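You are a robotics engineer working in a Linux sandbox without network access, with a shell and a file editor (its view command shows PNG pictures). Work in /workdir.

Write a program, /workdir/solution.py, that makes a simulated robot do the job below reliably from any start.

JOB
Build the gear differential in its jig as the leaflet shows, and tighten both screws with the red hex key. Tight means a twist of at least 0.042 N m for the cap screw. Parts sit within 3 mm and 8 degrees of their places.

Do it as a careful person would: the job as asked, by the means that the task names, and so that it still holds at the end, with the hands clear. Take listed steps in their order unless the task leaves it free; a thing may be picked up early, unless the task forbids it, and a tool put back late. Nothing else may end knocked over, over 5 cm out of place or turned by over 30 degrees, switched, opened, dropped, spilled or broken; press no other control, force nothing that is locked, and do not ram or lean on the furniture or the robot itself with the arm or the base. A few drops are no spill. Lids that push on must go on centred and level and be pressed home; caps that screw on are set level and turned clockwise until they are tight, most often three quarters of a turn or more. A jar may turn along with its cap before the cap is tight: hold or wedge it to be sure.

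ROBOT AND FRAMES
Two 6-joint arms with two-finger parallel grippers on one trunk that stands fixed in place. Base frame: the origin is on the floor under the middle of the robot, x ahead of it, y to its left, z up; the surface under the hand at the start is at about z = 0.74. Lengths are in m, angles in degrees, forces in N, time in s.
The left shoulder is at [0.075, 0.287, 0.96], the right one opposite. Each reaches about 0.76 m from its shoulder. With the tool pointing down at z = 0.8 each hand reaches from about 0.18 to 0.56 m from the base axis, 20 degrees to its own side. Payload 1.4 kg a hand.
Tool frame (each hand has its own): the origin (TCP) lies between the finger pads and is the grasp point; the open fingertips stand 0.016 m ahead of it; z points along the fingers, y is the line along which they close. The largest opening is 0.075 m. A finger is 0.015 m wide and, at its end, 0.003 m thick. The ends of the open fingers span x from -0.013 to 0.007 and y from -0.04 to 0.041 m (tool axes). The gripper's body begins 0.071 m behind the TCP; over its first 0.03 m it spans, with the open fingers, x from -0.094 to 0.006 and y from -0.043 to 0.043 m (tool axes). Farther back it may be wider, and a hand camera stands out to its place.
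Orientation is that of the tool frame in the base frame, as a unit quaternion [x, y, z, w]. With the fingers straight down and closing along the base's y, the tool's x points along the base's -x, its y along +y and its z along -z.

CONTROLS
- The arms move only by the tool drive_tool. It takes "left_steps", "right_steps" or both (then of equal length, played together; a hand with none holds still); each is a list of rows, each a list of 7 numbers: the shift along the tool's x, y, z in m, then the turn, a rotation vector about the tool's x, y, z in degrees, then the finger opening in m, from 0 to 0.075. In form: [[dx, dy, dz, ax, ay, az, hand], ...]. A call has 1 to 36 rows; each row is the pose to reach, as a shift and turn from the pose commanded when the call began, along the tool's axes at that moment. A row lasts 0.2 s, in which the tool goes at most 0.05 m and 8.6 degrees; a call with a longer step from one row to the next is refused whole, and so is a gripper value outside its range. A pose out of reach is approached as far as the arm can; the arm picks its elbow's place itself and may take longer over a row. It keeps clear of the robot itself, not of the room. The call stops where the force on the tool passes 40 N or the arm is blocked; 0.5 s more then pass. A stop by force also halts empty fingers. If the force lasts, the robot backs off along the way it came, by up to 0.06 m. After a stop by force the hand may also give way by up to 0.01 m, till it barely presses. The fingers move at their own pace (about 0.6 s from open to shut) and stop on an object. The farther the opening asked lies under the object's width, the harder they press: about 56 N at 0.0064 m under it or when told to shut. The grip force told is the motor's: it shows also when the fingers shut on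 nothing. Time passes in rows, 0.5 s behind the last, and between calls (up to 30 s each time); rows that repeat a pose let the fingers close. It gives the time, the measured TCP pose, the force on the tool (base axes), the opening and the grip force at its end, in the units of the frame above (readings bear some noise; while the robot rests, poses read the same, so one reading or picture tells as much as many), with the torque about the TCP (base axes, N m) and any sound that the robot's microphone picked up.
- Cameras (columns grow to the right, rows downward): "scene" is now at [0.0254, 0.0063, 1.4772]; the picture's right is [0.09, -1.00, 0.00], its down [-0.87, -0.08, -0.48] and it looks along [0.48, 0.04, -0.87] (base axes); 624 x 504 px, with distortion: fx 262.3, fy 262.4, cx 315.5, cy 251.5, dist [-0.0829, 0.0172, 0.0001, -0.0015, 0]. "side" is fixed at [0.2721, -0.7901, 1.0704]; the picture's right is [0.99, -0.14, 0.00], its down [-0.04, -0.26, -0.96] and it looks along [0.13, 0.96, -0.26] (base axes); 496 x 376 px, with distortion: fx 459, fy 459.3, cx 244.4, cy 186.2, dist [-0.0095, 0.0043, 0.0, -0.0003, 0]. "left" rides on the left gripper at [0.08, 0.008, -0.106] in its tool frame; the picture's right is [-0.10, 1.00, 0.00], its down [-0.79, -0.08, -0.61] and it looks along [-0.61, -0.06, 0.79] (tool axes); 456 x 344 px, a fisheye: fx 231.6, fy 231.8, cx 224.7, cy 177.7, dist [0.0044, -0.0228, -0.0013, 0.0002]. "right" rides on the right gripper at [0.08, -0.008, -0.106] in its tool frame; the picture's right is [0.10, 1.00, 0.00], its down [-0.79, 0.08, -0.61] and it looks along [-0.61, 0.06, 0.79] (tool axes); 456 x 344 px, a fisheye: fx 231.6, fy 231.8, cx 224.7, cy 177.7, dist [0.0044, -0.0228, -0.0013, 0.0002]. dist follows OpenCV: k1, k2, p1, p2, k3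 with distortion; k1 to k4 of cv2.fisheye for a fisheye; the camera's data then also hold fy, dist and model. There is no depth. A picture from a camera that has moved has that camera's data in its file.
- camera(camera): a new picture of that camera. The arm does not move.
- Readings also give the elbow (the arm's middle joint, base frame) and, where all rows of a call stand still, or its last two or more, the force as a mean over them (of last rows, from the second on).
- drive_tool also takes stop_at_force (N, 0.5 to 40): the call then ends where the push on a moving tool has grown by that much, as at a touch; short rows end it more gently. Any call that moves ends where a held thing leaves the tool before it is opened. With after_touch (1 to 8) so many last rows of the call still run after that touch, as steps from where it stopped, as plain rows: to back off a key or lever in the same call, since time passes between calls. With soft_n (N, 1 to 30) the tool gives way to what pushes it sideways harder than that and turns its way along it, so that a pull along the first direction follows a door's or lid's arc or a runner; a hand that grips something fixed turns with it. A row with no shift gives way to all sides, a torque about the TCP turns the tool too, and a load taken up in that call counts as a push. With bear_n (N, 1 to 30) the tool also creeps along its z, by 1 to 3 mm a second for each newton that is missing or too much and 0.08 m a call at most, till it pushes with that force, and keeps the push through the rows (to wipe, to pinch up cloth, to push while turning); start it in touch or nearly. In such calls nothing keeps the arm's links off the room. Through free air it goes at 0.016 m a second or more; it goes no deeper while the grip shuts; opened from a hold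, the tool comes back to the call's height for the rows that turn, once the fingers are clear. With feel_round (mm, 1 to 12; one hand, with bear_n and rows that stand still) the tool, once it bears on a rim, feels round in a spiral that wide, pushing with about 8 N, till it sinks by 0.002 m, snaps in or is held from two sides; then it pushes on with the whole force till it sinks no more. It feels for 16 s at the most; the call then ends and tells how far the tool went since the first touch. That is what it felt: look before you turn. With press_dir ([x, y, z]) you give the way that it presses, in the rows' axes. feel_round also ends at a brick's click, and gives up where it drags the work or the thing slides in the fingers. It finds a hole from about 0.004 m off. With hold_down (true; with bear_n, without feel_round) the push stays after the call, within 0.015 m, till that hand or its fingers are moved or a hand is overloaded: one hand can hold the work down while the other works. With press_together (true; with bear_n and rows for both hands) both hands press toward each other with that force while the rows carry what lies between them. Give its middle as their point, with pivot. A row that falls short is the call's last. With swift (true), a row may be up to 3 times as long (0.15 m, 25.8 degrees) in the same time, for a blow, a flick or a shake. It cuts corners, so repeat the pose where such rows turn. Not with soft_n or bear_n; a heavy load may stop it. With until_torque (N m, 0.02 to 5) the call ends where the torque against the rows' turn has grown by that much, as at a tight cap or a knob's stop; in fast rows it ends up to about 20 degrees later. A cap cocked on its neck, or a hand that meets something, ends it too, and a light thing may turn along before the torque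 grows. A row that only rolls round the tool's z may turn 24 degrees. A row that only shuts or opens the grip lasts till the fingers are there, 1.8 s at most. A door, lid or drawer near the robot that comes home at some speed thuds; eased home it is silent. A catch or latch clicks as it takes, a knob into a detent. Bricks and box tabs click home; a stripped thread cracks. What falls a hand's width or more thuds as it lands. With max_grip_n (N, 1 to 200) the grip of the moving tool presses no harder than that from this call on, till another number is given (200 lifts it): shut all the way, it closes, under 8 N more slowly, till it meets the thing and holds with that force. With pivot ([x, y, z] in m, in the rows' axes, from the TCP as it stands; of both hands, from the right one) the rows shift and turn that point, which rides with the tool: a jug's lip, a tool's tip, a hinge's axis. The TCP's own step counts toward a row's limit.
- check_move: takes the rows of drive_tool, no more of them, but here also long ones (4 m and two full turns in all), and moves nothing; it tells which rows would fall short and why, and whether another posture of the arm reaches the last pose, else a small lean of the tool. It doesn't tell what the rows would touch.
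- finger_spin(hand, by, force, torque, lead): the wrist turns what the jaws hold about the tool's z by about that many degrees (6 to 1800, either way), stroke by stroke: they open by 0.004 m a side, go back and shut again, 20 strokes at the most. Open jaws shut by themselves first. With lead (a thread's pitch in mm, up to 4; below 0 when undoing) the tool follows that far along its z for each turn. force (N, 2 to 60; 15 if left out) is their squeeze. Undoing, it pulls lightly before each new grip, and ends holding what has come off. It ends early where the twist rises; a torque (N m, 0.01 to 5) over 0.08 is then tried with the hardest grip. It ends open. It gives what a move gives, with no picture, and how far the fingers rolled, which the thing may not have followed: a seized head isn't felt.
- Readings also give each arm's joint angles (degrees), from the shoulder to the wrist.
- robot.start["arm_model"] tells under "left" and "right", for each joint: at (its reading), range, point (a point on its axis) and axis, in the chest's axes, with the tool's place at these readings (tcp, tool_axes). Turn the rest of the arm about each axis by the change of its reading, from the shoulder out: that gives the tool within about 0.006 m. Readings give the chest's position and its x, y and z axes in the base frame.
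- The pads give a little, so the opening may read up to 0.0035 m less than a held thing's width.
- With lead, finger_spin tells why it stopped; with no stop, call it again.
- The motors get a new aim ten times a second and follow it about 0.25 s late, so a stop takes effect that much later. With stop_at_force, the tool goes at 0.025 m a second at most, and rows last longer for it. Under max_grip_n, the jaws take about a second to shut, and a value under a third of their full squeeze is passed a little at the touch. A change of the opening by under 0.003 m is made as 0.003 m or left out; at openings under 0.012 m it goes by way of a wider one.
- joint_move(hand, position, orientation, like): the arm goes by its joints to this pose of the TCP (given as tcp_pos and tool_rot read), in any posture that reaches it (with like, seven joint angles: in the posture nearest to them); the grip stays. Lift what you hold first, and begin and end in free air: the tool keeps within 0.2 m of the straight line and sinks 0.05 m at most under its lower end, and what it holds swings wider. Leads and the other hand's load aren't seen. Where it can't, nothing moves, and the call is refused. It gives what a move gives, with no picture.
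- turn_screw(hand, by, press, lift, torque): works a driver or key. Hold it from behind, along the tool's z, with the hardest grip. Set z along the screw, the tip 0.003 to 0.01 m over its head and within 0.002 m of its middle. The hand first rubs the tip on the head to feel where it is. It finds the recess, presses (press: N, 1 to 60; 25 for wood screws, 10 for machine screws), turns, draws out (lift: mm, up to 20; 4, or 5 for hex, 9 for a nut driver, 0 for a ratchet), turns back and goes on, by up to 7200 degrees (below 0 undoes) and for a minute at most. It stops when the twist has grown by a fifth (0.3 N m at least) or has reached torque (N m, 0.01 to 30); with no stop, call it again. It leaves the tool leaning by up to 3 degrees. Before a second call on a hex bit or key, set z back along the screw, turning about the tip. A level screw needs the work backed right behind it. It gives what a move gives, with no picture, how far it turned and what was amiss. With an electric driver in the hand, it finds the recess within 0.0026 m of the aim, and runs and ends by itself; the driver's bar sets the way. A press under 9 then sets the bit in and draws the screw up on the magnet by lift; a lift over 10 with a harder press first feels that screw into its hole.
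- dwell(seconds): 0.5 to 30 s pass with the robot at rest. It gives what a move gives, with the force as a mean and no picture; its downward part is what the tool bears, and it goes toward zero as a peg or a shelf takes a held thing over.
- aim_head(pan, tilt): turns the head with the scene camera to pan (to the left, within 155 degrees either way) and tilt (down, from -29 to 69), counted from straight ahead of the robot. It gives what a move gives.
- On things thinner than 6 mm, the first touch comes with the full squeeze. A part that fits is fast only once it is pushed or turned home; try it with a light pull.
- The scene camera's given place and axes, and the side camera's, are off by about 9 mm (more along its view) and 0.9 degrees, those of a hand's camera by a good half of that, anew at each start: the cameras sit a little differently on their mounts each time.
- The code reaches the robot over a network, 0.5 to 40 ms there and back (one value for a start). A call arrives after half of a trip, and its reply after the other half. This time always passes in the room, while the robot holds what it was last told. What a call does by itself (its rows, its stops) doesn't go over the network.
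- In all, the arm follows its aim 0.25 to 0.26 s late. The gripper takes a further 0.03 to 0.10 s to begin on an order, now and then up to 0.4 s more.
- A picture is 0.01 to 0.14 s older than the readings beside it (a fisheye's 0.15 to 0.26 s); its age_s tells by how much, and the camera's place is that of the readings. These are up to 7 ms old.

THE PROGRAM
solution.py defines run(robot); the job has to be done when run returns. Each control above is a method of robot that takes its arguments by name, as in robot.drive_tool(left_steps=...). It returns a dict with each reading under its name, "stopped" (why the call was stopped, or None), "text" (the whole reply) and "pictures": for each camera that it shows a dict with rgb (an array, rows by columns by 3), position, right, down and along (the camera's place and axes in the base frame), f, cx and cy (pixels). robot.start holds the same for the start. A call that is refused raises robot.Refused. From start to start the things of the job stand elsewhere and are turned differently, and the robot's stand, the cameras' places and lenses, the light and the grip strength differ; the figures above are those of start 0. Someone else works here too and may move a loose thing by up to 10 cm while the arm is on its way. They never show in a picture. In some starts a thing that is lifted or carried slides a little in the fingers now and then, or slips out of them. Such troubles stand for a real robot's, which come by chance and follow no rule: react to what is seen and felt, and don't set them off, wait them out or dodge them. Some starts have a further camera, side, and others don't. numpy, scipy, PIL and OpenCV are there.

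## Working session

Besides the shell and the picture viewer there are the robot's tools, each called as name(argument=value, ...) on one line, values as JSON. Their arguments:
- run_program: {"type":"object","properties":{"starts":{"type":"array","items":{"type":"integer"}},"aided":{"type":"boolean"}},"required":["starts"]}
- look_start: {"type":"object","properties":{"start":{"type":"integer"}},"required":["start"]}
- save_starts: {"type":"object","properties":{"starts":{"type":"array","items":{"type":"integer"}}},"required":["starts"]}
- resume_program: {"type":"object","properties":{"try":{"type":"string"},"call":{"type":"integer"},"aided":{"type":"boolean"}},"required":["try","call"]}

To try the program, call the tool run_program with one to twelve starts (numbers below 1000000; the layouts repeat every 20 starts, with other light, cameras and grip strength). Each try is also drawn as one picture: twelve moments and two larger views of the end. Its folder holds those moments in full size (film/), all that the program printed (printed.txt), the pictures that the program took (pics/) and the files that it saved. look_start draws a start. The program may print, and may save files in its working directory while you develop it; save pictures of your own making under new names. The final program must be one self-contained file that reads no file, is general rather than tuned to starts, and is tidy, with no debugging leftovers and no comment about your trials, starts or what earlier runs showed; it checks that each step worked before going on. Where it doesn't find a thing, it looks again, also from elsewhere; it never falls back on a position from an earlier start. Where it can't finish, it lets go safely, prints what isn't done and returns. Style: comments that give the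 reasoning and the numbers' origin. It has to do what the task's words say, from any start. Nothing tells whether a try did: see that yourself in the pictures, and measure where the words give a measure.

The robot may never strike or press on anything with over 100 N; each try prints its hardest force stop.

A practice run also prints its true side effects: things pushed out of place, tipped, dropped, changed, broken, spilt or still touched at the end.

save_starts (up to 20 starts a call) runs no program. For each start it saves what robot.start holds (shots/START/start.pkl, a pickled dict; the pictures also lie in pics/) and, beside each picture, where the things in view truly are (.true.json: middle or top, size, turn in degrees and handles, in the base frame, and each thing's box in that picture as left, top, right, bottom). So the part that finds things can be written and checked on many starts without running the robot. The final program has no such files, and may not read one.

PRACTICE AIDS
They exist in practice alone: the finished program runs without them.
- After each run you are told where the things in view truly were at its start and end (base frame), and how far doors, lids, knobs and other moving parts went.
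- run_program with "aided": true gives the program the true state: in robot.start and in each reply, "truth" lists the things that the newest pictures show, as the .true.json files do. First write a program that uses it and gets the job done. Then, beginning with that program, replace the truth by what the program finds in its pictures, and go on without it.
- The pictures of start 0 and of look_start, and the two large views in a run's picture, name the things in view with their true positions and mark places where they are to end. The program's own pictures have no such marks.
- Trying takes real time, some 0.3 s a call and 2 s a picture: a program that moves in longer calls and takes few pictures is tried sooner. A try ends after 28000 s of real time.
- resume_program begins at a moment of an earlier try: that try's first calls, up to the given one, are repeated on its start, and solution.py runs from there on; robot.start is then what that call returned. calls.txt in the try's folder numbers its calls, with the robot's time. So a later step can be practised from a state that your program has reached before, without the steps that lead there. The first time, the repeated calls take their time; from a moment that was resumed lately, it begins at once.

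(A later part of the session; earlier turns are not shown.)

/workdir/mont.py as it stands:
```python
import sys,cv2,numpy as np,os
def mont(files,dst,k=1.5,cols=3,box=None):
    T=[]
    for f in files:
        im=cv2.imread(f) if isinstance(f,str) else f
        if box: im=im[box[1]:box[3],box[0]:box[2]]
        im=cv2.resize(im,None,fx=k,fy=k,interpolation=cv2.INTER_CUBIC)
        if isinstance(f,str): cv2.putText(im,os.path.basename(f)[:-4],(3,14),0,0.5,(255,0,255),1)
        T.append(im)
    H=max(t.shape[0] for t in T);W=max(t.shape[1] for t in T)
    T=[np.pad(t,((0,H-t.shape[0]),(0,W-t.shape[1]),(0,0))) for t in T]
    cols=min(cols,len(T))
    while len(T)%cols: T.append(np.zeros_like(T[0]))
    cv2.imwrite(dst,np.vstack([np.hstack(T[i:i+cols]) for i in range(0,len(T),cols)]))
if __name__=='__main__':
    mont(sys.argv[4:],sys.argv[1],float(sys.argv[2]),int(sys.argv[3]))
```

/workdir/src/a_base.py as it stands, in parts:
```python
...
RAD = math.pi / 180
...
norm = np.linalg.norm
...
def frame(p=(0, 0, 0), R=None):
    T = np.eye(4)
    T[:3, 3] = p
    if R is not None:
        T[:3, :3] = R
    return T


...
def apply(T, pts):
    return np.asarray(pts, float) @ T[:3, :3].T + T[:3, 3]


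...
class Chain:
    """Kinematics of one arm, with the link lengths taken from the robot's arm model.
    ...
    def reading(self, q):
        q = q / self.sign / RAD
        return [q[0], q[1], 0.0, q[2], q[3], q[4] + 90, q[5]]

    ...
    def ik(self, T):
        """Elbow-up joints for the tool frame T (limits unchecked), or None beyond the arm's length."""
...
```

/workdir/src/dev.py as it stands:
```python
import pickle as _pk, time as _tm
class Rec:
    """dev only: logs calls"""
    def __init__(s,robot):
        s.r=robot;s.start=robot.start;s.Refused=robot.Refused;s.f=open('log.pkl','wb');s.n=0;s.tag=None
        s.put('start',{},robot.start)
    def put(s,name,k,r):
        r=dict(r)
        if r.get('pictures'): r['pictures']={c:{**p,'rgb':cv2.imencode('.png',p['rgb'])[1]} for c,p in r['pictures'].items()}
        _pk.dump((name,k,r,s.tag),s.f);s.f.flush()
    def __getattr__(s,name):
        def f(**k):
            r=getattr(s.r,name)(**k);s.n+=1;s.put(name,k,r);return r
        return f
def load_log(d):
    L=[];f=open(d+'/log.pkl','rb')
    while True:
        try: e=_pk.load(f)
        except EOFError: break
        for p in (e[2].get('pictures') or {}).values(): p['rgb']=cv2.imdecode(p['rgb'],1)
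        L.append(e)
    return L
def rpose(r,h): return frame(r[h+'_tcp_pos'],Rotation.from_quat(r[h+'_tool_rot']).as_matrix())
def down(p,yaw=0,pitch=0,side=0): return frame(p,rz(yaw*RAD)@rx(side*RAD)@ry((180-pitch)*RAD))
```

run_program(starts=[7])

```text
start 7: the program ran to its end; ended at 85 s after 144 calls; force stops 0; side effects: none; picture: runs/005_start7/film.png
truly, at the start (base frame, m): differential case middle [0.239, 0.197, 0.764], turned -162.0 degrees; sun gear middle [0.373, 0.369, 0.759], turned -118.0 degrees; planet cross middle [0.395, 0.163, 0.757], turned -175.0 degrees; sun gear middle [0.41, 0.285, 0.767], turned -90.0 degrees; gasket middle [0.333, -0.148, 0.758], turned -90.0 degrees; ring gear middle [0.459, -0.157, 0.758], turned 7.0 degrees; hub bearing middle [0.32, -0.218, 0.76], turned -90.0 degrees; drive cup middle [0.319, 0.217, 0.759], turned 0.0 degrees; cap screw middle [0.246, -0.165, 0.749], turned -29.0 degrees; cap screw middle [0.323, -0.339, 0.749], turned -88.0 degrees; red hex key middle [0.433, -0.241, 0.795], turned -90.0 degrees; flange board middle [0.378, -0.193, 0.762], turned -90.0 degrees; gear board middle [0.355, 0.23, 0.759], turned -90.0 degrees; differential jig middle [0.355, 0.02, 0.761], turned -90.0 degrees; differential leaflet middle [0.657, 0.118, 0.873], turned -100.0 degrees
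truly, at the end (base frame, m): differential case middle [0.239, 0.197, 0.764], turned -162.0 degrees; sun gear middle [0.373, 0.369, 0.759], turned -118.0 degrees; planet cross middle [0.395, 0.163, 0.757], turned -175.0 degrees; sun gear middle [0.41, 0.285, 0.767], turned -90.0 degrees; gasket middle [0.333, -0.148, 0.758], turned -90.0 degrees; ring gear middle [0.459, -0.157, 0.758], turned 7.0 degrees; hub bearing middle [0.32, -0.218, 0.76], turned -90.0 degrees; drive cup middle [0.319, 0.217, 0.759], turned 0.0 degrees; cap screw middle [0.246, -0.165, 0.749], turned -29.0 degrees; cap screw middle [0.323, -0.339, 0.749], turned -88.0 degrees; differential jig middle [0.355, 0.02, 0.761], turned -90.0 degrees; gear board middle [0.355, 0.23, 0.759], turned -90.0 degrees; flange board middle [0.378, -0.193, 0.762], turned -90.0 degrees; red hex key middle [0.433, -0.241, 0.795], turned -90.0 degrees; differential leaflet middle [0.657, 0.118, 0.873], turned -100.0 degrees
.67  0.03 -0.01  0.87 -0.31] [-0.7, -0.3, -0.6]
-0.3 [-0.08 -0.59 -0.18  0.17  0.8  -0.28] [-0.1  -0.42 -0.33  0.25  0.49 -0.28] [-0.7, -0.5, 0.9]
-4 [-0.08 -0.59 -0.18  0.17  1.5  -0.28] [-0.11 -0.59 -0.11  0.08 -2.5  -0.26] [0.3, -0.8, -0.1]
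-3 [-0.08 -0.49 -0.18  0.17 -0.1  -0.28] [-0.12 -0.5  -0.23  0.23 -3.14 -0.27] [-2.1, -1.4, 0.1]
-2 [-0.18 -0.49 -0.18  0.17 -0.9  -0.28] [-0.12 -0.56 -0.19  0.13 -2.91 -0.27] [-1.9, -1.3, -0.2]
-1 [-0.08 -0.49 -0.18  0.17 -1.   -0.28] [-0.09 -0.58 -0.08  0.11 -1.99 -0.25] [-1.9, -1.2, -0.9]
0 [-0.18 -0.49 -0.18  0.17 -1.1  -0.28] [-0.16 -0.58 -0.15  0.11 -1.1  -0.3 ] [-1.2, -1.7, -0.6]
joint 5
4 [-0.18 -0.49 -0.18  0.07 -0.9  -1.48] [-0.17 -0.68  0.05 -0.04 -0.93  2.59] [-1.2, -0.7, 0.2]
4.3 [-0.08 -0.49 -0.18  0.07 -0.9  -0.68] [-0.13 -0.55 -0.17  0.1  -0.83  3.66] [-1.2, -1.2, -0.4]
4.3 [-0.08 -0.49 -0.18  0.07 -0.8  -0.48] [-0.12 -0.54 -0.18  0.11 -0.83  3.79] [-0.3, -1.4, -0.2]
3.5 [-0.08 -0.49 -0.18  0.07 -0.8   0.22] [-0.15 -0.5  -0.23  0.12 -0.83  3.64] [-0.1, -0.6, 0.3]
3 [-0.08 -0.49 -0.18  0.07 -0.7   0.42] [-0.13 -0.43 -0.36  0.24 -0.74  3.43] [-0.2, 0.0, -0.3]
2.5 [-0.08 -0.49 -0.18  0.07 -0.6   0.62] [-0.09 -0.63 -0.04  0.01 -0.51  3.11] [-1.0, -0.5, -0.4]
2 [-0.08 -0.49 -0.18  0.07 -0.5   0.62] [-0.09 -0.48 -0.27  0.17 -0.42  2.66] [-1.4, -0.6, 0.1]
1.5 [-0.08 -0.49 -0.18  0.27 -0.5   0.62] [-0.08 -0.49 -0.22  0.22 -0.49  2.09] [-1.9, -2.6, -0.1]
1 [-0.08 -0.49 -0.18  0.17 -0.5   0.72] [-0.15 -0.54 -0.16  0.2  -0.49  1.66] [0.6, 0.8, -0.5]
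0.5 [-0.18 -0.49 -0.18  0.17 -0.5   0.82] [-0.15 -0.53 -0.17  0.21 -0.49  1.21] [0.2, -0.2, -0.4]
0 [-0.18 -0.49 -0.18  0.17 -0.5   0.72] [-0.16 -0.49 -0.25  0.25 -0.5   0.61] [0.4, 0.0, 0.2]
-0.3 [-0.18 -0.49 -0.18  0.17 -0.5   0.42] [-0.17 -0.5  -0.22  0.24 -0.5   0.14] [0.6, 0.7, -0.2]
-4 [-0.08 -0.49 -0.18  0.17 -0.5   1.32] [-0.14 -0.57 -0.04  0.13 -0.51 -2.73] [1.4, 0.1, -0.8]
-3 [-0.08 -0.49 -0.18  0.17 -0.5  -0.28] [-0.13 -0.68  0.15 -0.03 -0.45 -3.31] [-0.3, 0.2, 0.0]
-2 [-0.08 -0.49 -0.18  0.17 -0.5  -0.88] [-0.11 -0.48 -0.16  0.24 -0.42 -2.95] [-0.1, 1.1, -0.1]
-1 [-0.08 -0.49 -0.08  0.17 -0.5  -0.78] [-0.1  -0.55 -0.05  0.12 -0.51 -1.78] [1.4, -0.4, 1.0]
0 [-0.08 -0.49 -0.08  0.17 -0.5  -0.78] [-0.07 -0.46 -0.24  0.28 -0.41 -0.8 ] [1.6, 0.9, 0.6]
jm 83.9 0.3870072364807129 [-0.08 -0.49 -0.08  0.17 -0.5  -0.48] None
jm 84.7 0.37776803970336914 [-0.03 -1.14  1.   -0.26 -0.5  -0.23] None
jm 85.4 0.33446359634399414 [ 0.22 -1.61  1.32 -0.81 -0.5   0.02] None
```

```bash
cd /workdir; grep -v -e '^left' -e '^right' -e ^chest runs/005_start7/printed.txt | cut -c1-700 | head -75; tail -4 runs/005_start7/printed.txt
```

```text
jm 1.4 1.0464293956756592 [-0.29  1.   -0.88  0.18 -0.2  -3.19] None
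[44.88 50.59 59.38 70.03  0.   24.88]
jm 2.5 0.8126447200775146 [ 0.72 -0.59  1.52 -0.33 -0.6  -1.18] None
t: 2.5
head pan, tilt: [6.7, 65.9]
{'stopped': None, 'text': 'right hand would fall short: row 2 (row 2: joint 4 at its end (1 is at the shoulder); short by 0.255 m and 0.0 degrees; no clear posture reaches the last pose from here)', 'right hand would fall short': 'row 2 (row 2: joint 4 at its end (1 is at the shoulder); short by 0.255 m and 0.0 degrees; no clear posture reaches the last pose from here)', 'pictures': {}}
joint 0
4 [-0.28 -0.69  0.72 -0.43 -0.6  -0.48] [ 3.73 -0.64  0.63 -0.4  -0.55 -0.5 ] [-1.7, -1.5, -1.0]
4.3 [-0.28 -0.69  0.72 -0.43 -0.5  -0.38] [ 4.   -0.78  0.84 -0.56 -0.48 -0.35] [-0.3, -1.7, 0.0]
4.3 [-0.28 -0.69  0.72 -0.53 -0.6  -0.38] [ 4.   -0.69  0.66 -0.47 -0.48 -0.38] [-0.5, -1.0, -0.1]
3.5 [ 0.22 -0.59  0.62 -0.33 -0.5  -0.38] [ 3.72 -0.61  0.62 -0.36 -0.46 -0.4 ] [-2.0, -1.4, -0.9]
3 [ 0.22 -0.59  0.62 -0.43 -0.6  -0.38] [ 3.26 -0.6   0.54 -0.35 -0.55 -0.28] [0.0, 0.0, 0.5]
2.5 [ 0.32 -0.59  0.62 -0.43 -0.6  -0.38] [ 2.76 -0.78  0.86 -0.65 -0.58 -0.3 ] [-0.7, 0.4, 0.3]
2 [ 0.42 -0.59  0.62 -0.43 -0.6  -0.38] [ 2.37 -0.6   0.57 -0.37 -0.56 -0.36] [0.5, -0.8, -0.9]
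1.5 [ 0.22 -0.59  0.52 -0.43 -0.6  -0.38] [ 1.75 -0.68  0.71 -0.52 -0.49 -0.4 ] [0.1, -0.8, -0.2]
1 [ 0.32 -0.59  0.52 -0.43 -0.5  -0.38] [ 1.29 -0.72  0.8  -0.58 -0.49 -0.27] [0.6, 0.2, -0.8]
0.5 [ 0.22 -0.59  0.52 -0.43 -0.5  -0.38] [ 0.76 -0.63  0.65 -0.51 -0.5  -0.33] [0.1, -0.4, -0.1]
0 [ 0.32 -0.49  0.52 -0.33 -0.5  -0.28] [ 0.34 -0.62  0.63 -0.5  -0.5  -0.28] [0.2, -1.1, 0.0]
-0.3 [ 0.32 -0.49  0.52 -0.33 -0.5  -0.28] [ 0.01 -0.55  0.51 -0.38 -0.41 -0.27] [0.1, 0.1, 0.9]
-4 [ 0.12 -0.39  0.32 -0.23 -0.5  -0.28] [-3.88 -0.29  0.11 -0.13 -0.48 -0.31] [-0.9, -0.8, -0.2]
-3 [-0.48 -0.39  0.32 -0.23 -0.5  -0.28] [-3.5  -0.34  0.19 -0.16 -0.48 -0.29] [-0.5, -0.8, 0.5]
-2 [-0.38 -0.39  0.32 -0.33 -0.5  -0.28] [-2.38 -0.36  0.23 -0.18 -0.48 -0.32] [-1.3, -0.9, -0.8]
-1 [-0.38 -0.49  0.42 -0.33 -0.5  -0.28] [-1.42 -0.6   0.59 -0.47 -0.51 -0.31] [-1.4, -0.5, 0.7]
0 [-0.38 -0.49  0.42 -0.33 -0.5  -0.28] [-0.31 -0.59  0.6  -0.43 -0.41 -0.34] [-1.5, -1.0, -0.7]
joint 1
4 [-0.28 -1.59  0.52 -0.33 -0.5  -0.28] [-0.24  2.44  0.44 -0.25 -0.42 -0.29] [0.2, -0.4, -0.3]
4.3 [-0.28 -1.79  0.52 -0.33 -0.4  -0.28] [-0.27  2.48  0.48 -0.24 -0.49 -0.34] [-1.5, -1.1, 1.4]
4.3 [-0.28 -1.79  0.52 -0.33 -0.4  -0.28] [-0.27  2.49  0.5  -0.26 -0.49 -0.34] [0.2, -0.4, -0.2]
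3.5 [-0.28 -0.99  0.52 -0.23 -0.4  -0.28] [-0.23  2.51  0.47 -0.18 -0.4  -0.3 ] [-1.0, -1.5, -0.3]
3 [-0.28 -0.49  0.52 -0.23 -0.5  -0.28] [-0.26  2.48  0.47 -0.22 -0.49 -0.32] [-1.0, -0.5, -0.7]
2.5 [-0.18  0.01  0.42 -0.13 -0.4  -0.28] [-0.22  2.5   0.39 -0.1  -0.39 -0.4 ] [-1.2, -1.9, -0.7]
2 [-0.18  0.41  0.42 -0.23 -0.4  -0.28] [-0.22  2.4   0.5  -0.26 -0.42 -0.29] [0.6, -0.3, -0.5]
1.5 [-0.18  0.91  0.42 -0.13 -0.5  -0.28] [-0.2   2.45  0.43 -0.15 -0.49 -0.38] [0.0, -0.1, -2.0]
1 [-0.18  1.41  0.42 -0.13 -0.5  -0.28] [-0.19  2.33  0.55 -0.25 -0.42 -0.37] [0.3, 0.2, -1.8]
0.5 [-0.18  1.81  0.42 -0.23 -0.5  -0.28] [-0.2   2.26  0.47 -0.26 -0.45 -0.38] [1.3, 1.3, -1.1]
0 [-0.18  2.31 -0.08  0.07 -0.5  -0.28] [-0.22  2.28 -0.06  0.09 -0.48 -0.39] [-0.6, -1.4, -1.8]
-0.3 [-0.18  2.31 -0.18  0.07 -0.5  -0.28] [-0.19  2.14 -0.31  0.23 -0.45 -0.37] [-0.1, 0.1, -0.7]
-4 [-0.28  1.81 -0.18 -0.03 -0.5  -0.28] [-0.25 -2.24 -0.09 -0.13 -0.53 -0.27] [-1.1, -0.2, -0.4]
-3 [-0.28  0.81 -0.08 -0.13 -0.5  -0.28] [-0.23 -2.24 -0.05 -0.16 -0.53 -0.39] [1.1, 1.5, 0.0]
-2 [-0.28 -0.19 -0.18 -0.03 -0.5  -0.28] [-0.23 -2.1  -0.23  0.03 -0.51 -0.39] [0.4, -0.1, -0.7]
-1 [-0.18 -1.09 -0.08 -0.13 -0.5  -0.28] [-0.22 -2.07 -0.23  0.   -0.5  -0.38] [1.0, 0.8, 0.9]
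0 [-0.18 -1.59 -0.08 -0.03 -0.5  -0.28] [-0.22 -1.52 -0.23  0.03 -0.48 -0.36] [1.0, -0.1, 0.7]
joint 2
4 [-0.18 -1.09 -0.98  0.07 -0.5  -0.38] [-0.21 -1.17  3.07 -0.01 -0.48 -0.25] [-0.6, -0.4, 0.7]
4.3 [-0.18 -1.09 -0.18 -0.03 -0.4  -0.38] [-0.16 -1.07  4.05  0.07 -0.43 -0.34] [-0.6, -1.1, 0.6]
4.3 [-0.18 -0.99 -0.18  0.07 -0.4  -0.28] [-0.18 -1.1   4.3  -0.07 -0.5  -0.36] [-1.5, -1.7, 0.7]
3.5 [-0.18 -0.99  0.62 -0.03 -0.4  -0.28] [-0.19 -1.    4.13  0.01 -0.5  -0.37] [-1.1, -2.3, 0.2]
3 [-0.18 -0.99  1.02  0.07 -0.4  -0.28] [-0.16 -0.95  3.99  0.1  -0.5  -0.34] [-1.6, -2.8, -0.3]
2.5 [-0.18 -0.99  1.02  0.07 -0.5  -0.28] [-0.14 -0.94  3.41  0.07 -0.36 -0.31] [-2.9, -2.8, -1.0]
2 [-0.18 -0.89  0.62  0.07 -0.5  -0.28] [-0.19 -0.9   2.54  0.1  -0.51 -0.23] [-2.3, -2.6, -1.2]
1.5 [-0.18 -0.89  0.82  0.07 -0.4  -0.28] [-0.17 -0.89  2.25  0.13 -0.47 -0.35] [-3.0, -3.0, -0.7]
1 [-0.18 -0.89  0.82 -0.03 -0.5  -0.28] [-0.16 -0.85  1.68  0.14 -0.4  -0.32] [-2.1, -2.9, -0.6]
0.5 [-0.18 -0.89  1.02 -0.03 -0.5  -0.28] [-0.25 -1.06  1.72 -0.16 -0.48 -0.29] [-2.6, -1.6, 0.4]
0 [-0.18 -0.89  0.92 -0.03 -0.5  -0.28] [-0.21 -0.91  0.94 -0.04 -0.41 -0.25] [-2.6, -2.9, 0.2]
-0.3 [-0.18 -0.89  1.22 -0.03 -0.5  -0.28] [-0.24 -0.91  0.92 -0.08 -0.51 -0.28] [-1.3, -1.2, -0.3]
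-4 [-0.18 -0.79  0.32 -0.03 -0.5  -0.28] [-0.22 -0.86 -3.65 -0.01 -0.5  -0.25] [-3.3, -2.2, -0.1]
-3 [-0.18 -0.79 -0.58 -0.03 -0.5  -0.28] [-0.2  -0.71 -3.89  0.23 -0.47 -0.24] [-1.1, -1.8, 0.1]
-2 [-0.18 -0.89 -0.38 -0.03 -0.5  -0.28] [-0.2  -0.89 -2.43  0.04 -0.52 -0.35] [0.0, 1.1, 0.1]
-1 [-0.18 -0.89 -1.08  0.07 -0.5  -0.28] [-0.18 -0.93 -1.97 -0.07 -0.46 -0.33] [0.2, 0.3, 1.0]
0 [-0.18 -0.89 -0.88  0.07 -0.5  -0.28] [-0.22 -0.91 -0.85  0.04 -0.48 -0.36] [0.6, 0.7, 0.0]
joint 3
4 [-0.18 -0.89 -0.58 -1.33 -0.4  -0.38] [-0.16 -1.01 -0.33  2.57 -0.43 -0.33] [0.2, -0.5, 1.5]
4.3 [-0.18 -0.89 -0.58 -0.43 -0.4  -0.38] [-0.11 -0.8  -0.65  3.99 -0.36 -0.4 ] [-0.1, -0.6, 0.4]
4.3 [-0.18 -0.89 -0.58 -0.23 -0.4  -0.38] [-0.13 -0.89 -0.49  4.01 -0.43 -0.31] [-1.1, 0.2, 0.2]
3.5 [-0.08 -0.89 -0.58  0.47 -0.4  -0.38] [-0.1  -0.86 -0.51  3.91 -0.36 -0.39] [-0.8, -0.8, 1.0]
3 [-0.18 -0.89 -0.48  0.77 -0.4  -0.28] [-0.14 -0.82 -0.56  3.86 -0.46 -0.32] [0.0, -0.6, 0.0]
2.5 [-0.18 -0.79 -0.58  1.27 -0.4  -0.28] [-0.13 -0.76 -0.66  3.89 -0.46 -0.31] [-0.4, -1.7, -0.7]
2 [-0.18 -0.79 -0.58  1.17 -0.4  -0.28] [-0.22 -0.91 -0.37  3.02 -0.5  -0.4 ] [0.3, 0.8, 0.6]
1.5 [-0.08 -0.79 -0.58  1.17 -0.4  -0.28] [-0.13 -0.75 -0.64  2.78 -0.41 -0.3 ] [0.0, -1.1, -0.3]
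1 [-0.08 -0.79 -0.58  1.47 -0.4  -0.28] [-0.12 -0.77 -0.61  2.51 -0.37 -0.29] [-2.3, -2.0, -0.2]
0.5 [-0.18 -0.59 -0.58  1.37 -0.5  -0.28] [-0.12 -0.55 -0.69  1.96 -0.36 -0.29] [0.1, -0.5, 0.5]
0 [-0.18 -0.59 -0.58  1.17 -0.5  -0.28] [-0.12 -0.74 -0.37  1.01 -0.35 -0.15] [-0.3, 0.0, 1.2]
-0.3 [-0.18 -0.59 -0.58  1.27 -0.5  -0.28] [-0.13 -0.52 -0.73  1.09 -0.44 -0.28] [-1.5, -0.5, 0.1]
-4 [-0.08 -0.59 -0.58  1.67 -0.5  -0.28] [-0.14 -0.68 -0.52 -2.34 -0.48 -0.29] [-0.2, 1.2, 1.4]
-3 [-0.08 -0.69 -0.28 -0.13 -0.5  -0.28] [-0.1  -0.53 -0.55 -2.97 -0.4  -0.25] [1.7, 1.2, 0.7]
0 [-0.08 -0.49 -0.08  0.17 -0.5  -0.78] [-0.07 -0.46 -0.24  0.28 -0.41 -0.8 ] [1.6, 0.9, 0.6]
jm 83.9 0.3870072364807129 [-0.08 -0.49 -0.08  0.17 -0.5  -0.48] None
jm 84.7 0.37776803970336914 [-0.03 -1.14  1.   -0.26 -0.5  -0.23] None
jm 85.4 0.33446359634399414 [ 0.22 -1.61  1.32 -0.81 -0.5   0.02] None
```

```bash
cd /workdir
cat > exp2.py <<'E'
HP=np.array([[x,y,z] for x,z in((0.007,0.016),(-0.013,0.016),(-0.094,-0.071),(0.1,-0.09),(0.1,-0.12),(-0.04,-0.03),(0.006,-0.04)) for y in(-0.05,0,0.05)])
def run(robot):
    np.set_printoptions(precision=3,suppress=True,linewidth=150)
    robot=Rec(robot);C={h:Chain(robot.start,h) for h in('left','right')}
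    rng=np.random.default_rng(1)
    tr=robot.start['truth']
    def get(n): return [np.array(t['centre']) for t in tr if t['name']==n]
    key=get('red hex key')[0]
    def jm(h,T):
        try: return robot.joint_move(hand=h,position=T[:3,3].tolist(),orientation=Rotation.from_matrix(T[:3,:3]).as_quat().tolist(),like=C[h].reading(C[h].ik(T)))
        except robot.Refused as e: print('refused',e)
    def view(h,p,dist,wide):
        for i in range(3000):
            R=down([0,0,0],rng.uniform(-90,90),rng.uniform(-25,35)*wide,rng.uniform(-45,45)*wide)[:3,:3]
            a=rng.uniform(15,35)*RAD;d=R@np.array([-math.sin(a),rng.uniform(-.1,.1),math.cos(a)])
            T=frame(p-d*dist*(1+i/4000)-R@np.array([0.08,0,-0.106]),R);P=apply(T,HP)
            q=C[h].ik(T)
            if q is None or (q<C[h].lo+.06).any() or (q>C[h].hi-.06).any() or q[2]<.6: continue
            if P[:,2].min()<0.815 or P[:,0].max()>0.56 or P[:,0].min()<0.2: continue
            if (norm(P[:,:2]-key[:2],axis=1)<0.09)[P[:,2]<0.875].any(): continue
            return T
    park={'left':down([0.25,0.5,1.0]),'right':down([0.25,-0.5,1.0])}
    for h in park: jm(h,park[h])
    for h,names in(('left',['differential jig','gear board','differential case','planet cross','sun gear','drive cup']),('right',['differential jig','flange board','gasket','ring gear','hub bearing','cap screw','red hex key'])):
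        for op in(0.05,0.03,0.012,0.0,0.075):
            robot.drive_tool(**{h+'_steps':[[0,0,0,0,0,0,op]]});robot.tag=(h,'fingers');robot.camera(camera=h)
        for n in names:
            for p in get(n):
                big='board' in n or 'jig' in n
                for k in range(7 if big else 3):
                    T=view(h,p,(0.17+0.015*k) if big else 0.15,1)
                    if T is None: continue
                    U=T.copy();U[2,3]+=0.06
                    if C[h].ik(U) is None: continue
                    if jm(h,U) is None: continue
                    jm(h,T);robot.tag=(h,n);robot.camera(camera=h);jm(h,U)
        jm(h,park[h])
E
cat src/a_base.py src/dev.py exp2.py > solution.py
```

```text
(no output)
```

run_program(starts=[7,10], aided=true)

```text
start 7: the program ran to its end; ended at 196 s after 265 calls; force stops 0; side effects: none; picture: runs/006_start7/film.png
truly, at the start (base frame, m): differential case middle [0.239, 0.197, 0.764], turned -162.0 degrees; sun gear middle [0.373, 0.369, 0.759], turned -118.0 degrees; planet cross middle [0.395, 0.163, 0.757], turned -175.0 degrees; sun gear middle [0.41, 0.285, 0.767], turned -90.0 degrees; gasket middle [0.333, -0.148, 0.758], turned -90.0 degrees; ring gear middle [0.459, -0.157, 0.758], turned 7.0 degrees; hub bearing middle [0.32, -0.218, 0.76], turned -90.0 degrees; drive cup middle [0.319, 0.217, 0.759], turned 0.0 degrees; cap screw middle [0.246, -0.165, 0.749], turned -29.0 degrees; cap screw middle [0.323, -0.339, 0.749], turned -88.0 degrees; red hex key middle [0.433, -0.241, 0.795], turned -90.0 degrees; flange board middle [0.378, -0.193, 0.762], turned -90.0 degrees; gear board middle [0.355, 0.23, 0.759], turned -90.0 degrees; differential jig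 middle [0.355, 0.02, 0.761], turned -90.0 degrees; differential leaflet middle [0.657, 0.118, 0.873], turned -100.0 degrees
truly, at the end (base frame, m): differential case middle [0.239, 0.197, 0.764], turned -162.0 degrees; sun gear middle [0.373, 0.369, 0.759], turned -118.0 degrees; planet cross middle [0.395, 0.163, 0.757], turned -175.0 degrees; sun gear middle [0.41, 0.285, 0.767], turned -90.0 degrees; gasket middle [0.333, -0.148, 0.758], turned -90.0 degrees; ring gear middle [0.459, -0.157, 0.758], turned 7.0 degrees; hub bearing middle [0.32, -0.218, 0.76], turned -90.0 degrees; drive cup middle [0.319, 0.217, 0.759], turned 0.0 degrees; cap screw middle [0.246, -0.165, 0.749], turned -29.0 degrees; red hex key middle [0.433, -0.241, 0.795], turned -90.0 degrees; gear board middle [0.355, 0.23, 0.759], turned -90.0 degrees; towel tray middle [0.275, -0.795, 0.755], turned -90.0 degrees; flange board middle [0.378, -0.193, 0.762], turned -90.0 degrees
refused it found no way there; nothing moved

start 10: the program ran to its end; ended at 186 s after 258 calls; force stops 0; side effects: none; picture: runs/006_start10/film.png
truly, at the start (base frame, m): differential case middle [0.321, 0.183, 0.77], turned 64.0 degrees; sun gear middle [0.368, 0.299, 0.767], turned 71.0 degrees; planet cross middle [0.512, 0.194, 0.748], turned -29.0 degrees; sun gear middle [0.449, 0.285, 0.767], turned -84.0 degrees; gasket middle [0.363, -0.12, 0.758], turned -91.0 degrees; ring gear middle [0.502, -0.131, 0.758], turned 92.0 degrees; hub bearing middle [0.348, -0.19, 0.76], turned -91.0 degrees; drive cup middle [0.419, 0.226, 0.759], turned -47.0 degrees; cap screw middle [0.298, -0.092, 0.749], turned -30.0 degrees; cap screw middle [0.379, -0.296,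 0.749], turned 40.0 degrees; red hex key middle [0.461, -0.215, 0.795], turned -91.0 degrees; gear board middle [0.401, 0.224, 0.759], turned -84.0 degrees; differential jig middle [0.405, 0.02, 0.761], turned -90.0 degrees; flange board middle [0.407, -0.166, 0.762], turned -91.0 degrees
truly, at the end (base frame, m): differential case middle [0.321, 0.183, 0.77], turned 64.0 degrees; sun gear middle [0.368, 0.299, 0.767], turned 71.0 degrees; planet cross middle [0.512, 0.194, 0.748], turned -29.0 degrees; sun gear middle [0.449, 0.285, 0.767], turned -84.0 degrees; gasket middle [0.363, -0.12, 0.758], turned -91.0 degrees; ring gear middle [0.502, -0.131, 0.758], turned 92.0 degrees; hub bearing middle [0.348, -0.19, 0.76], turned -91.0 degrees; drive cup middle [0.419, 0.226, 0.759], turned -47.0 degrees; cap screw middle [0.298, -0.092, 0.749], turned -30.0 degrees; cap screw middle [0.379, -0.296, 0.749], turned 40.0 degrees; red hex key middle [0.461, -0.215, 0.795], turned -91.0 degrees; towel tray middle [0.325, -0.795, 0.755], turned -90.0 degrees; gear board middle [0.401, 0.224, 0.759], turned -84.0 degrees; flange board middle [0.407, -0.166, 0.762], turned -91.0 degrees
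refused it found no way there; nothing moved
refused it found no way there; nothing moved
```

```bash
cd /workdir; ls -la --time-style=full-iso runs/00[67]*/ | grep -e log -e solution -e film.png; cat runs/00[67]*/printed.txt | head
```

```text
-rw-r--r-- 1 agent agent  1260266 1970-01-01 00:00:00.000000000 +0000 film.png
-rw-r--r-- 1 agent agent 17932282 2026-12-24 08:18:33.006193975 +0000 log.pkl
-rw-r--r-- 1 agent agent     7915 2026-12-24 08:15:49.688859013 +0000 solution.py
-rw-r--r-- 1 agent agent  1235998 1970-01-01 00:00:00.000000000 +0000 film.png
-rw-r--r-- 1 agent agent 18638977 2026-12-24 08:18:37.161408933 +0000 log.pkl
-rw-r--r-- 1 agent agent     7915 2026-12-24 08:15:49.615744699 +0000 solution.py
refused it found no way there; nothing moved
refused it found no way there; nothing moved
refused it found no way there; nothing moved
```

```bash
cd /workdir; cat > lib.py <<'E'
import glob,os
for _f in sorted(glob.glob('/workdir/src/[a-z]_*.py'))+['/workdir/src/dev.py']: exec(compile(open(_f).read(),_f,'exec'))
from mont import mont
np.set_printoptions(precision=3,suppress=True,linewidth=160)
def pics(d):
    L=load_log(d);out=[];last=None
    for name,k,r,tag in L:
        if 'left_tcp_pos' in r: last=r
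        if name=='camera':
            c=k['camera'];out.append((c,r['pictures'][c],last,tag,r.get('truth')))
    return L[0][2],out
def bgr(p): return p['rgb'][:,:,::-1].copy()
E
python3 - <<'E'
from lib import *
st,P=pics('runs/006_start7')
ims=[]
for i,(c,p,r,tag,_) in enumerate(P):
    im=bgr(p);cv2.putText(im,str(i),(3,20),0,.7,(255,0,255),2);ims.append(im)
print([(i,p[3][1]) for i,p in enumerate(P)])
mont([ims[i] for i in [0,2,4,5,6,7,8,9,12,13,14,15,16,17,19,20]],'view/a.png',1,4)
E
```

```text
[(0, 'fingers'), (1, 'fingers'), (2, 'fingers'), (3, 'fingers'), (4, 'fingers'), (5, 'differential jig'), (6, 'differential jig'), (7, 'differential jig'), (8, 'differential jig'), (9, 'differential jig'), (10, 'differential jig'), (11, 'differential jig'), (12, 'gear board'), (13, 'gear board'), (14, 'gear board'), (15, 'gear board'), (16, 'gear board'), (17, 'gear board'), (18, 'gear board'), (19, 'differential case'), (20, 'differential case'), (21, 'differential case'), (22, 'planet cross'), (23, 'planet cross'), (24, 'planet cross'), (25, 'sun gear'), (26, 'sun gear'), (27, 'sun gear'), (28, 'sun gear'), (29, 'sun gear'), (30, 'sun gear'), (31, 'drive cup'), (32, 'drive cup'), (33, 'drive cup'), (34, 'fingers'), (35, 'fingers'), (36, 'fingers'), (37, 'fingers'), (38, 'fingers'), (39, 'differential jig'), (40, 'differential jig'), (41, 'differential jig'), (42, 'differential jig'), (43, 'differential jig'), (44, 'differential jig'), (45, 'flange board'), (46, 'flange board'), (47, 'flange board'), (48, 'flange board'), (49, 'flange board'), (50, 'flange board'), (51, 'flange board'), (52, 'gasket'), (53, 'gasket'), (54, 'gasket'), (55, 'ring gear'), (56, 'ring gear'), (57, 'ring gear'), (58, 'hub bearing'), (59, 'hub bearing'), (60, 'hub bearing'), (61, 'cap screw'), (62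, 'cap screw'), (63, 'cap screw'), (64, 'cap screw'), (65, 'cap screw'), (66, 'cap screw'), (67, 'red hex key'), (68, 'red hex key'), (69, 'red hex key')]
```

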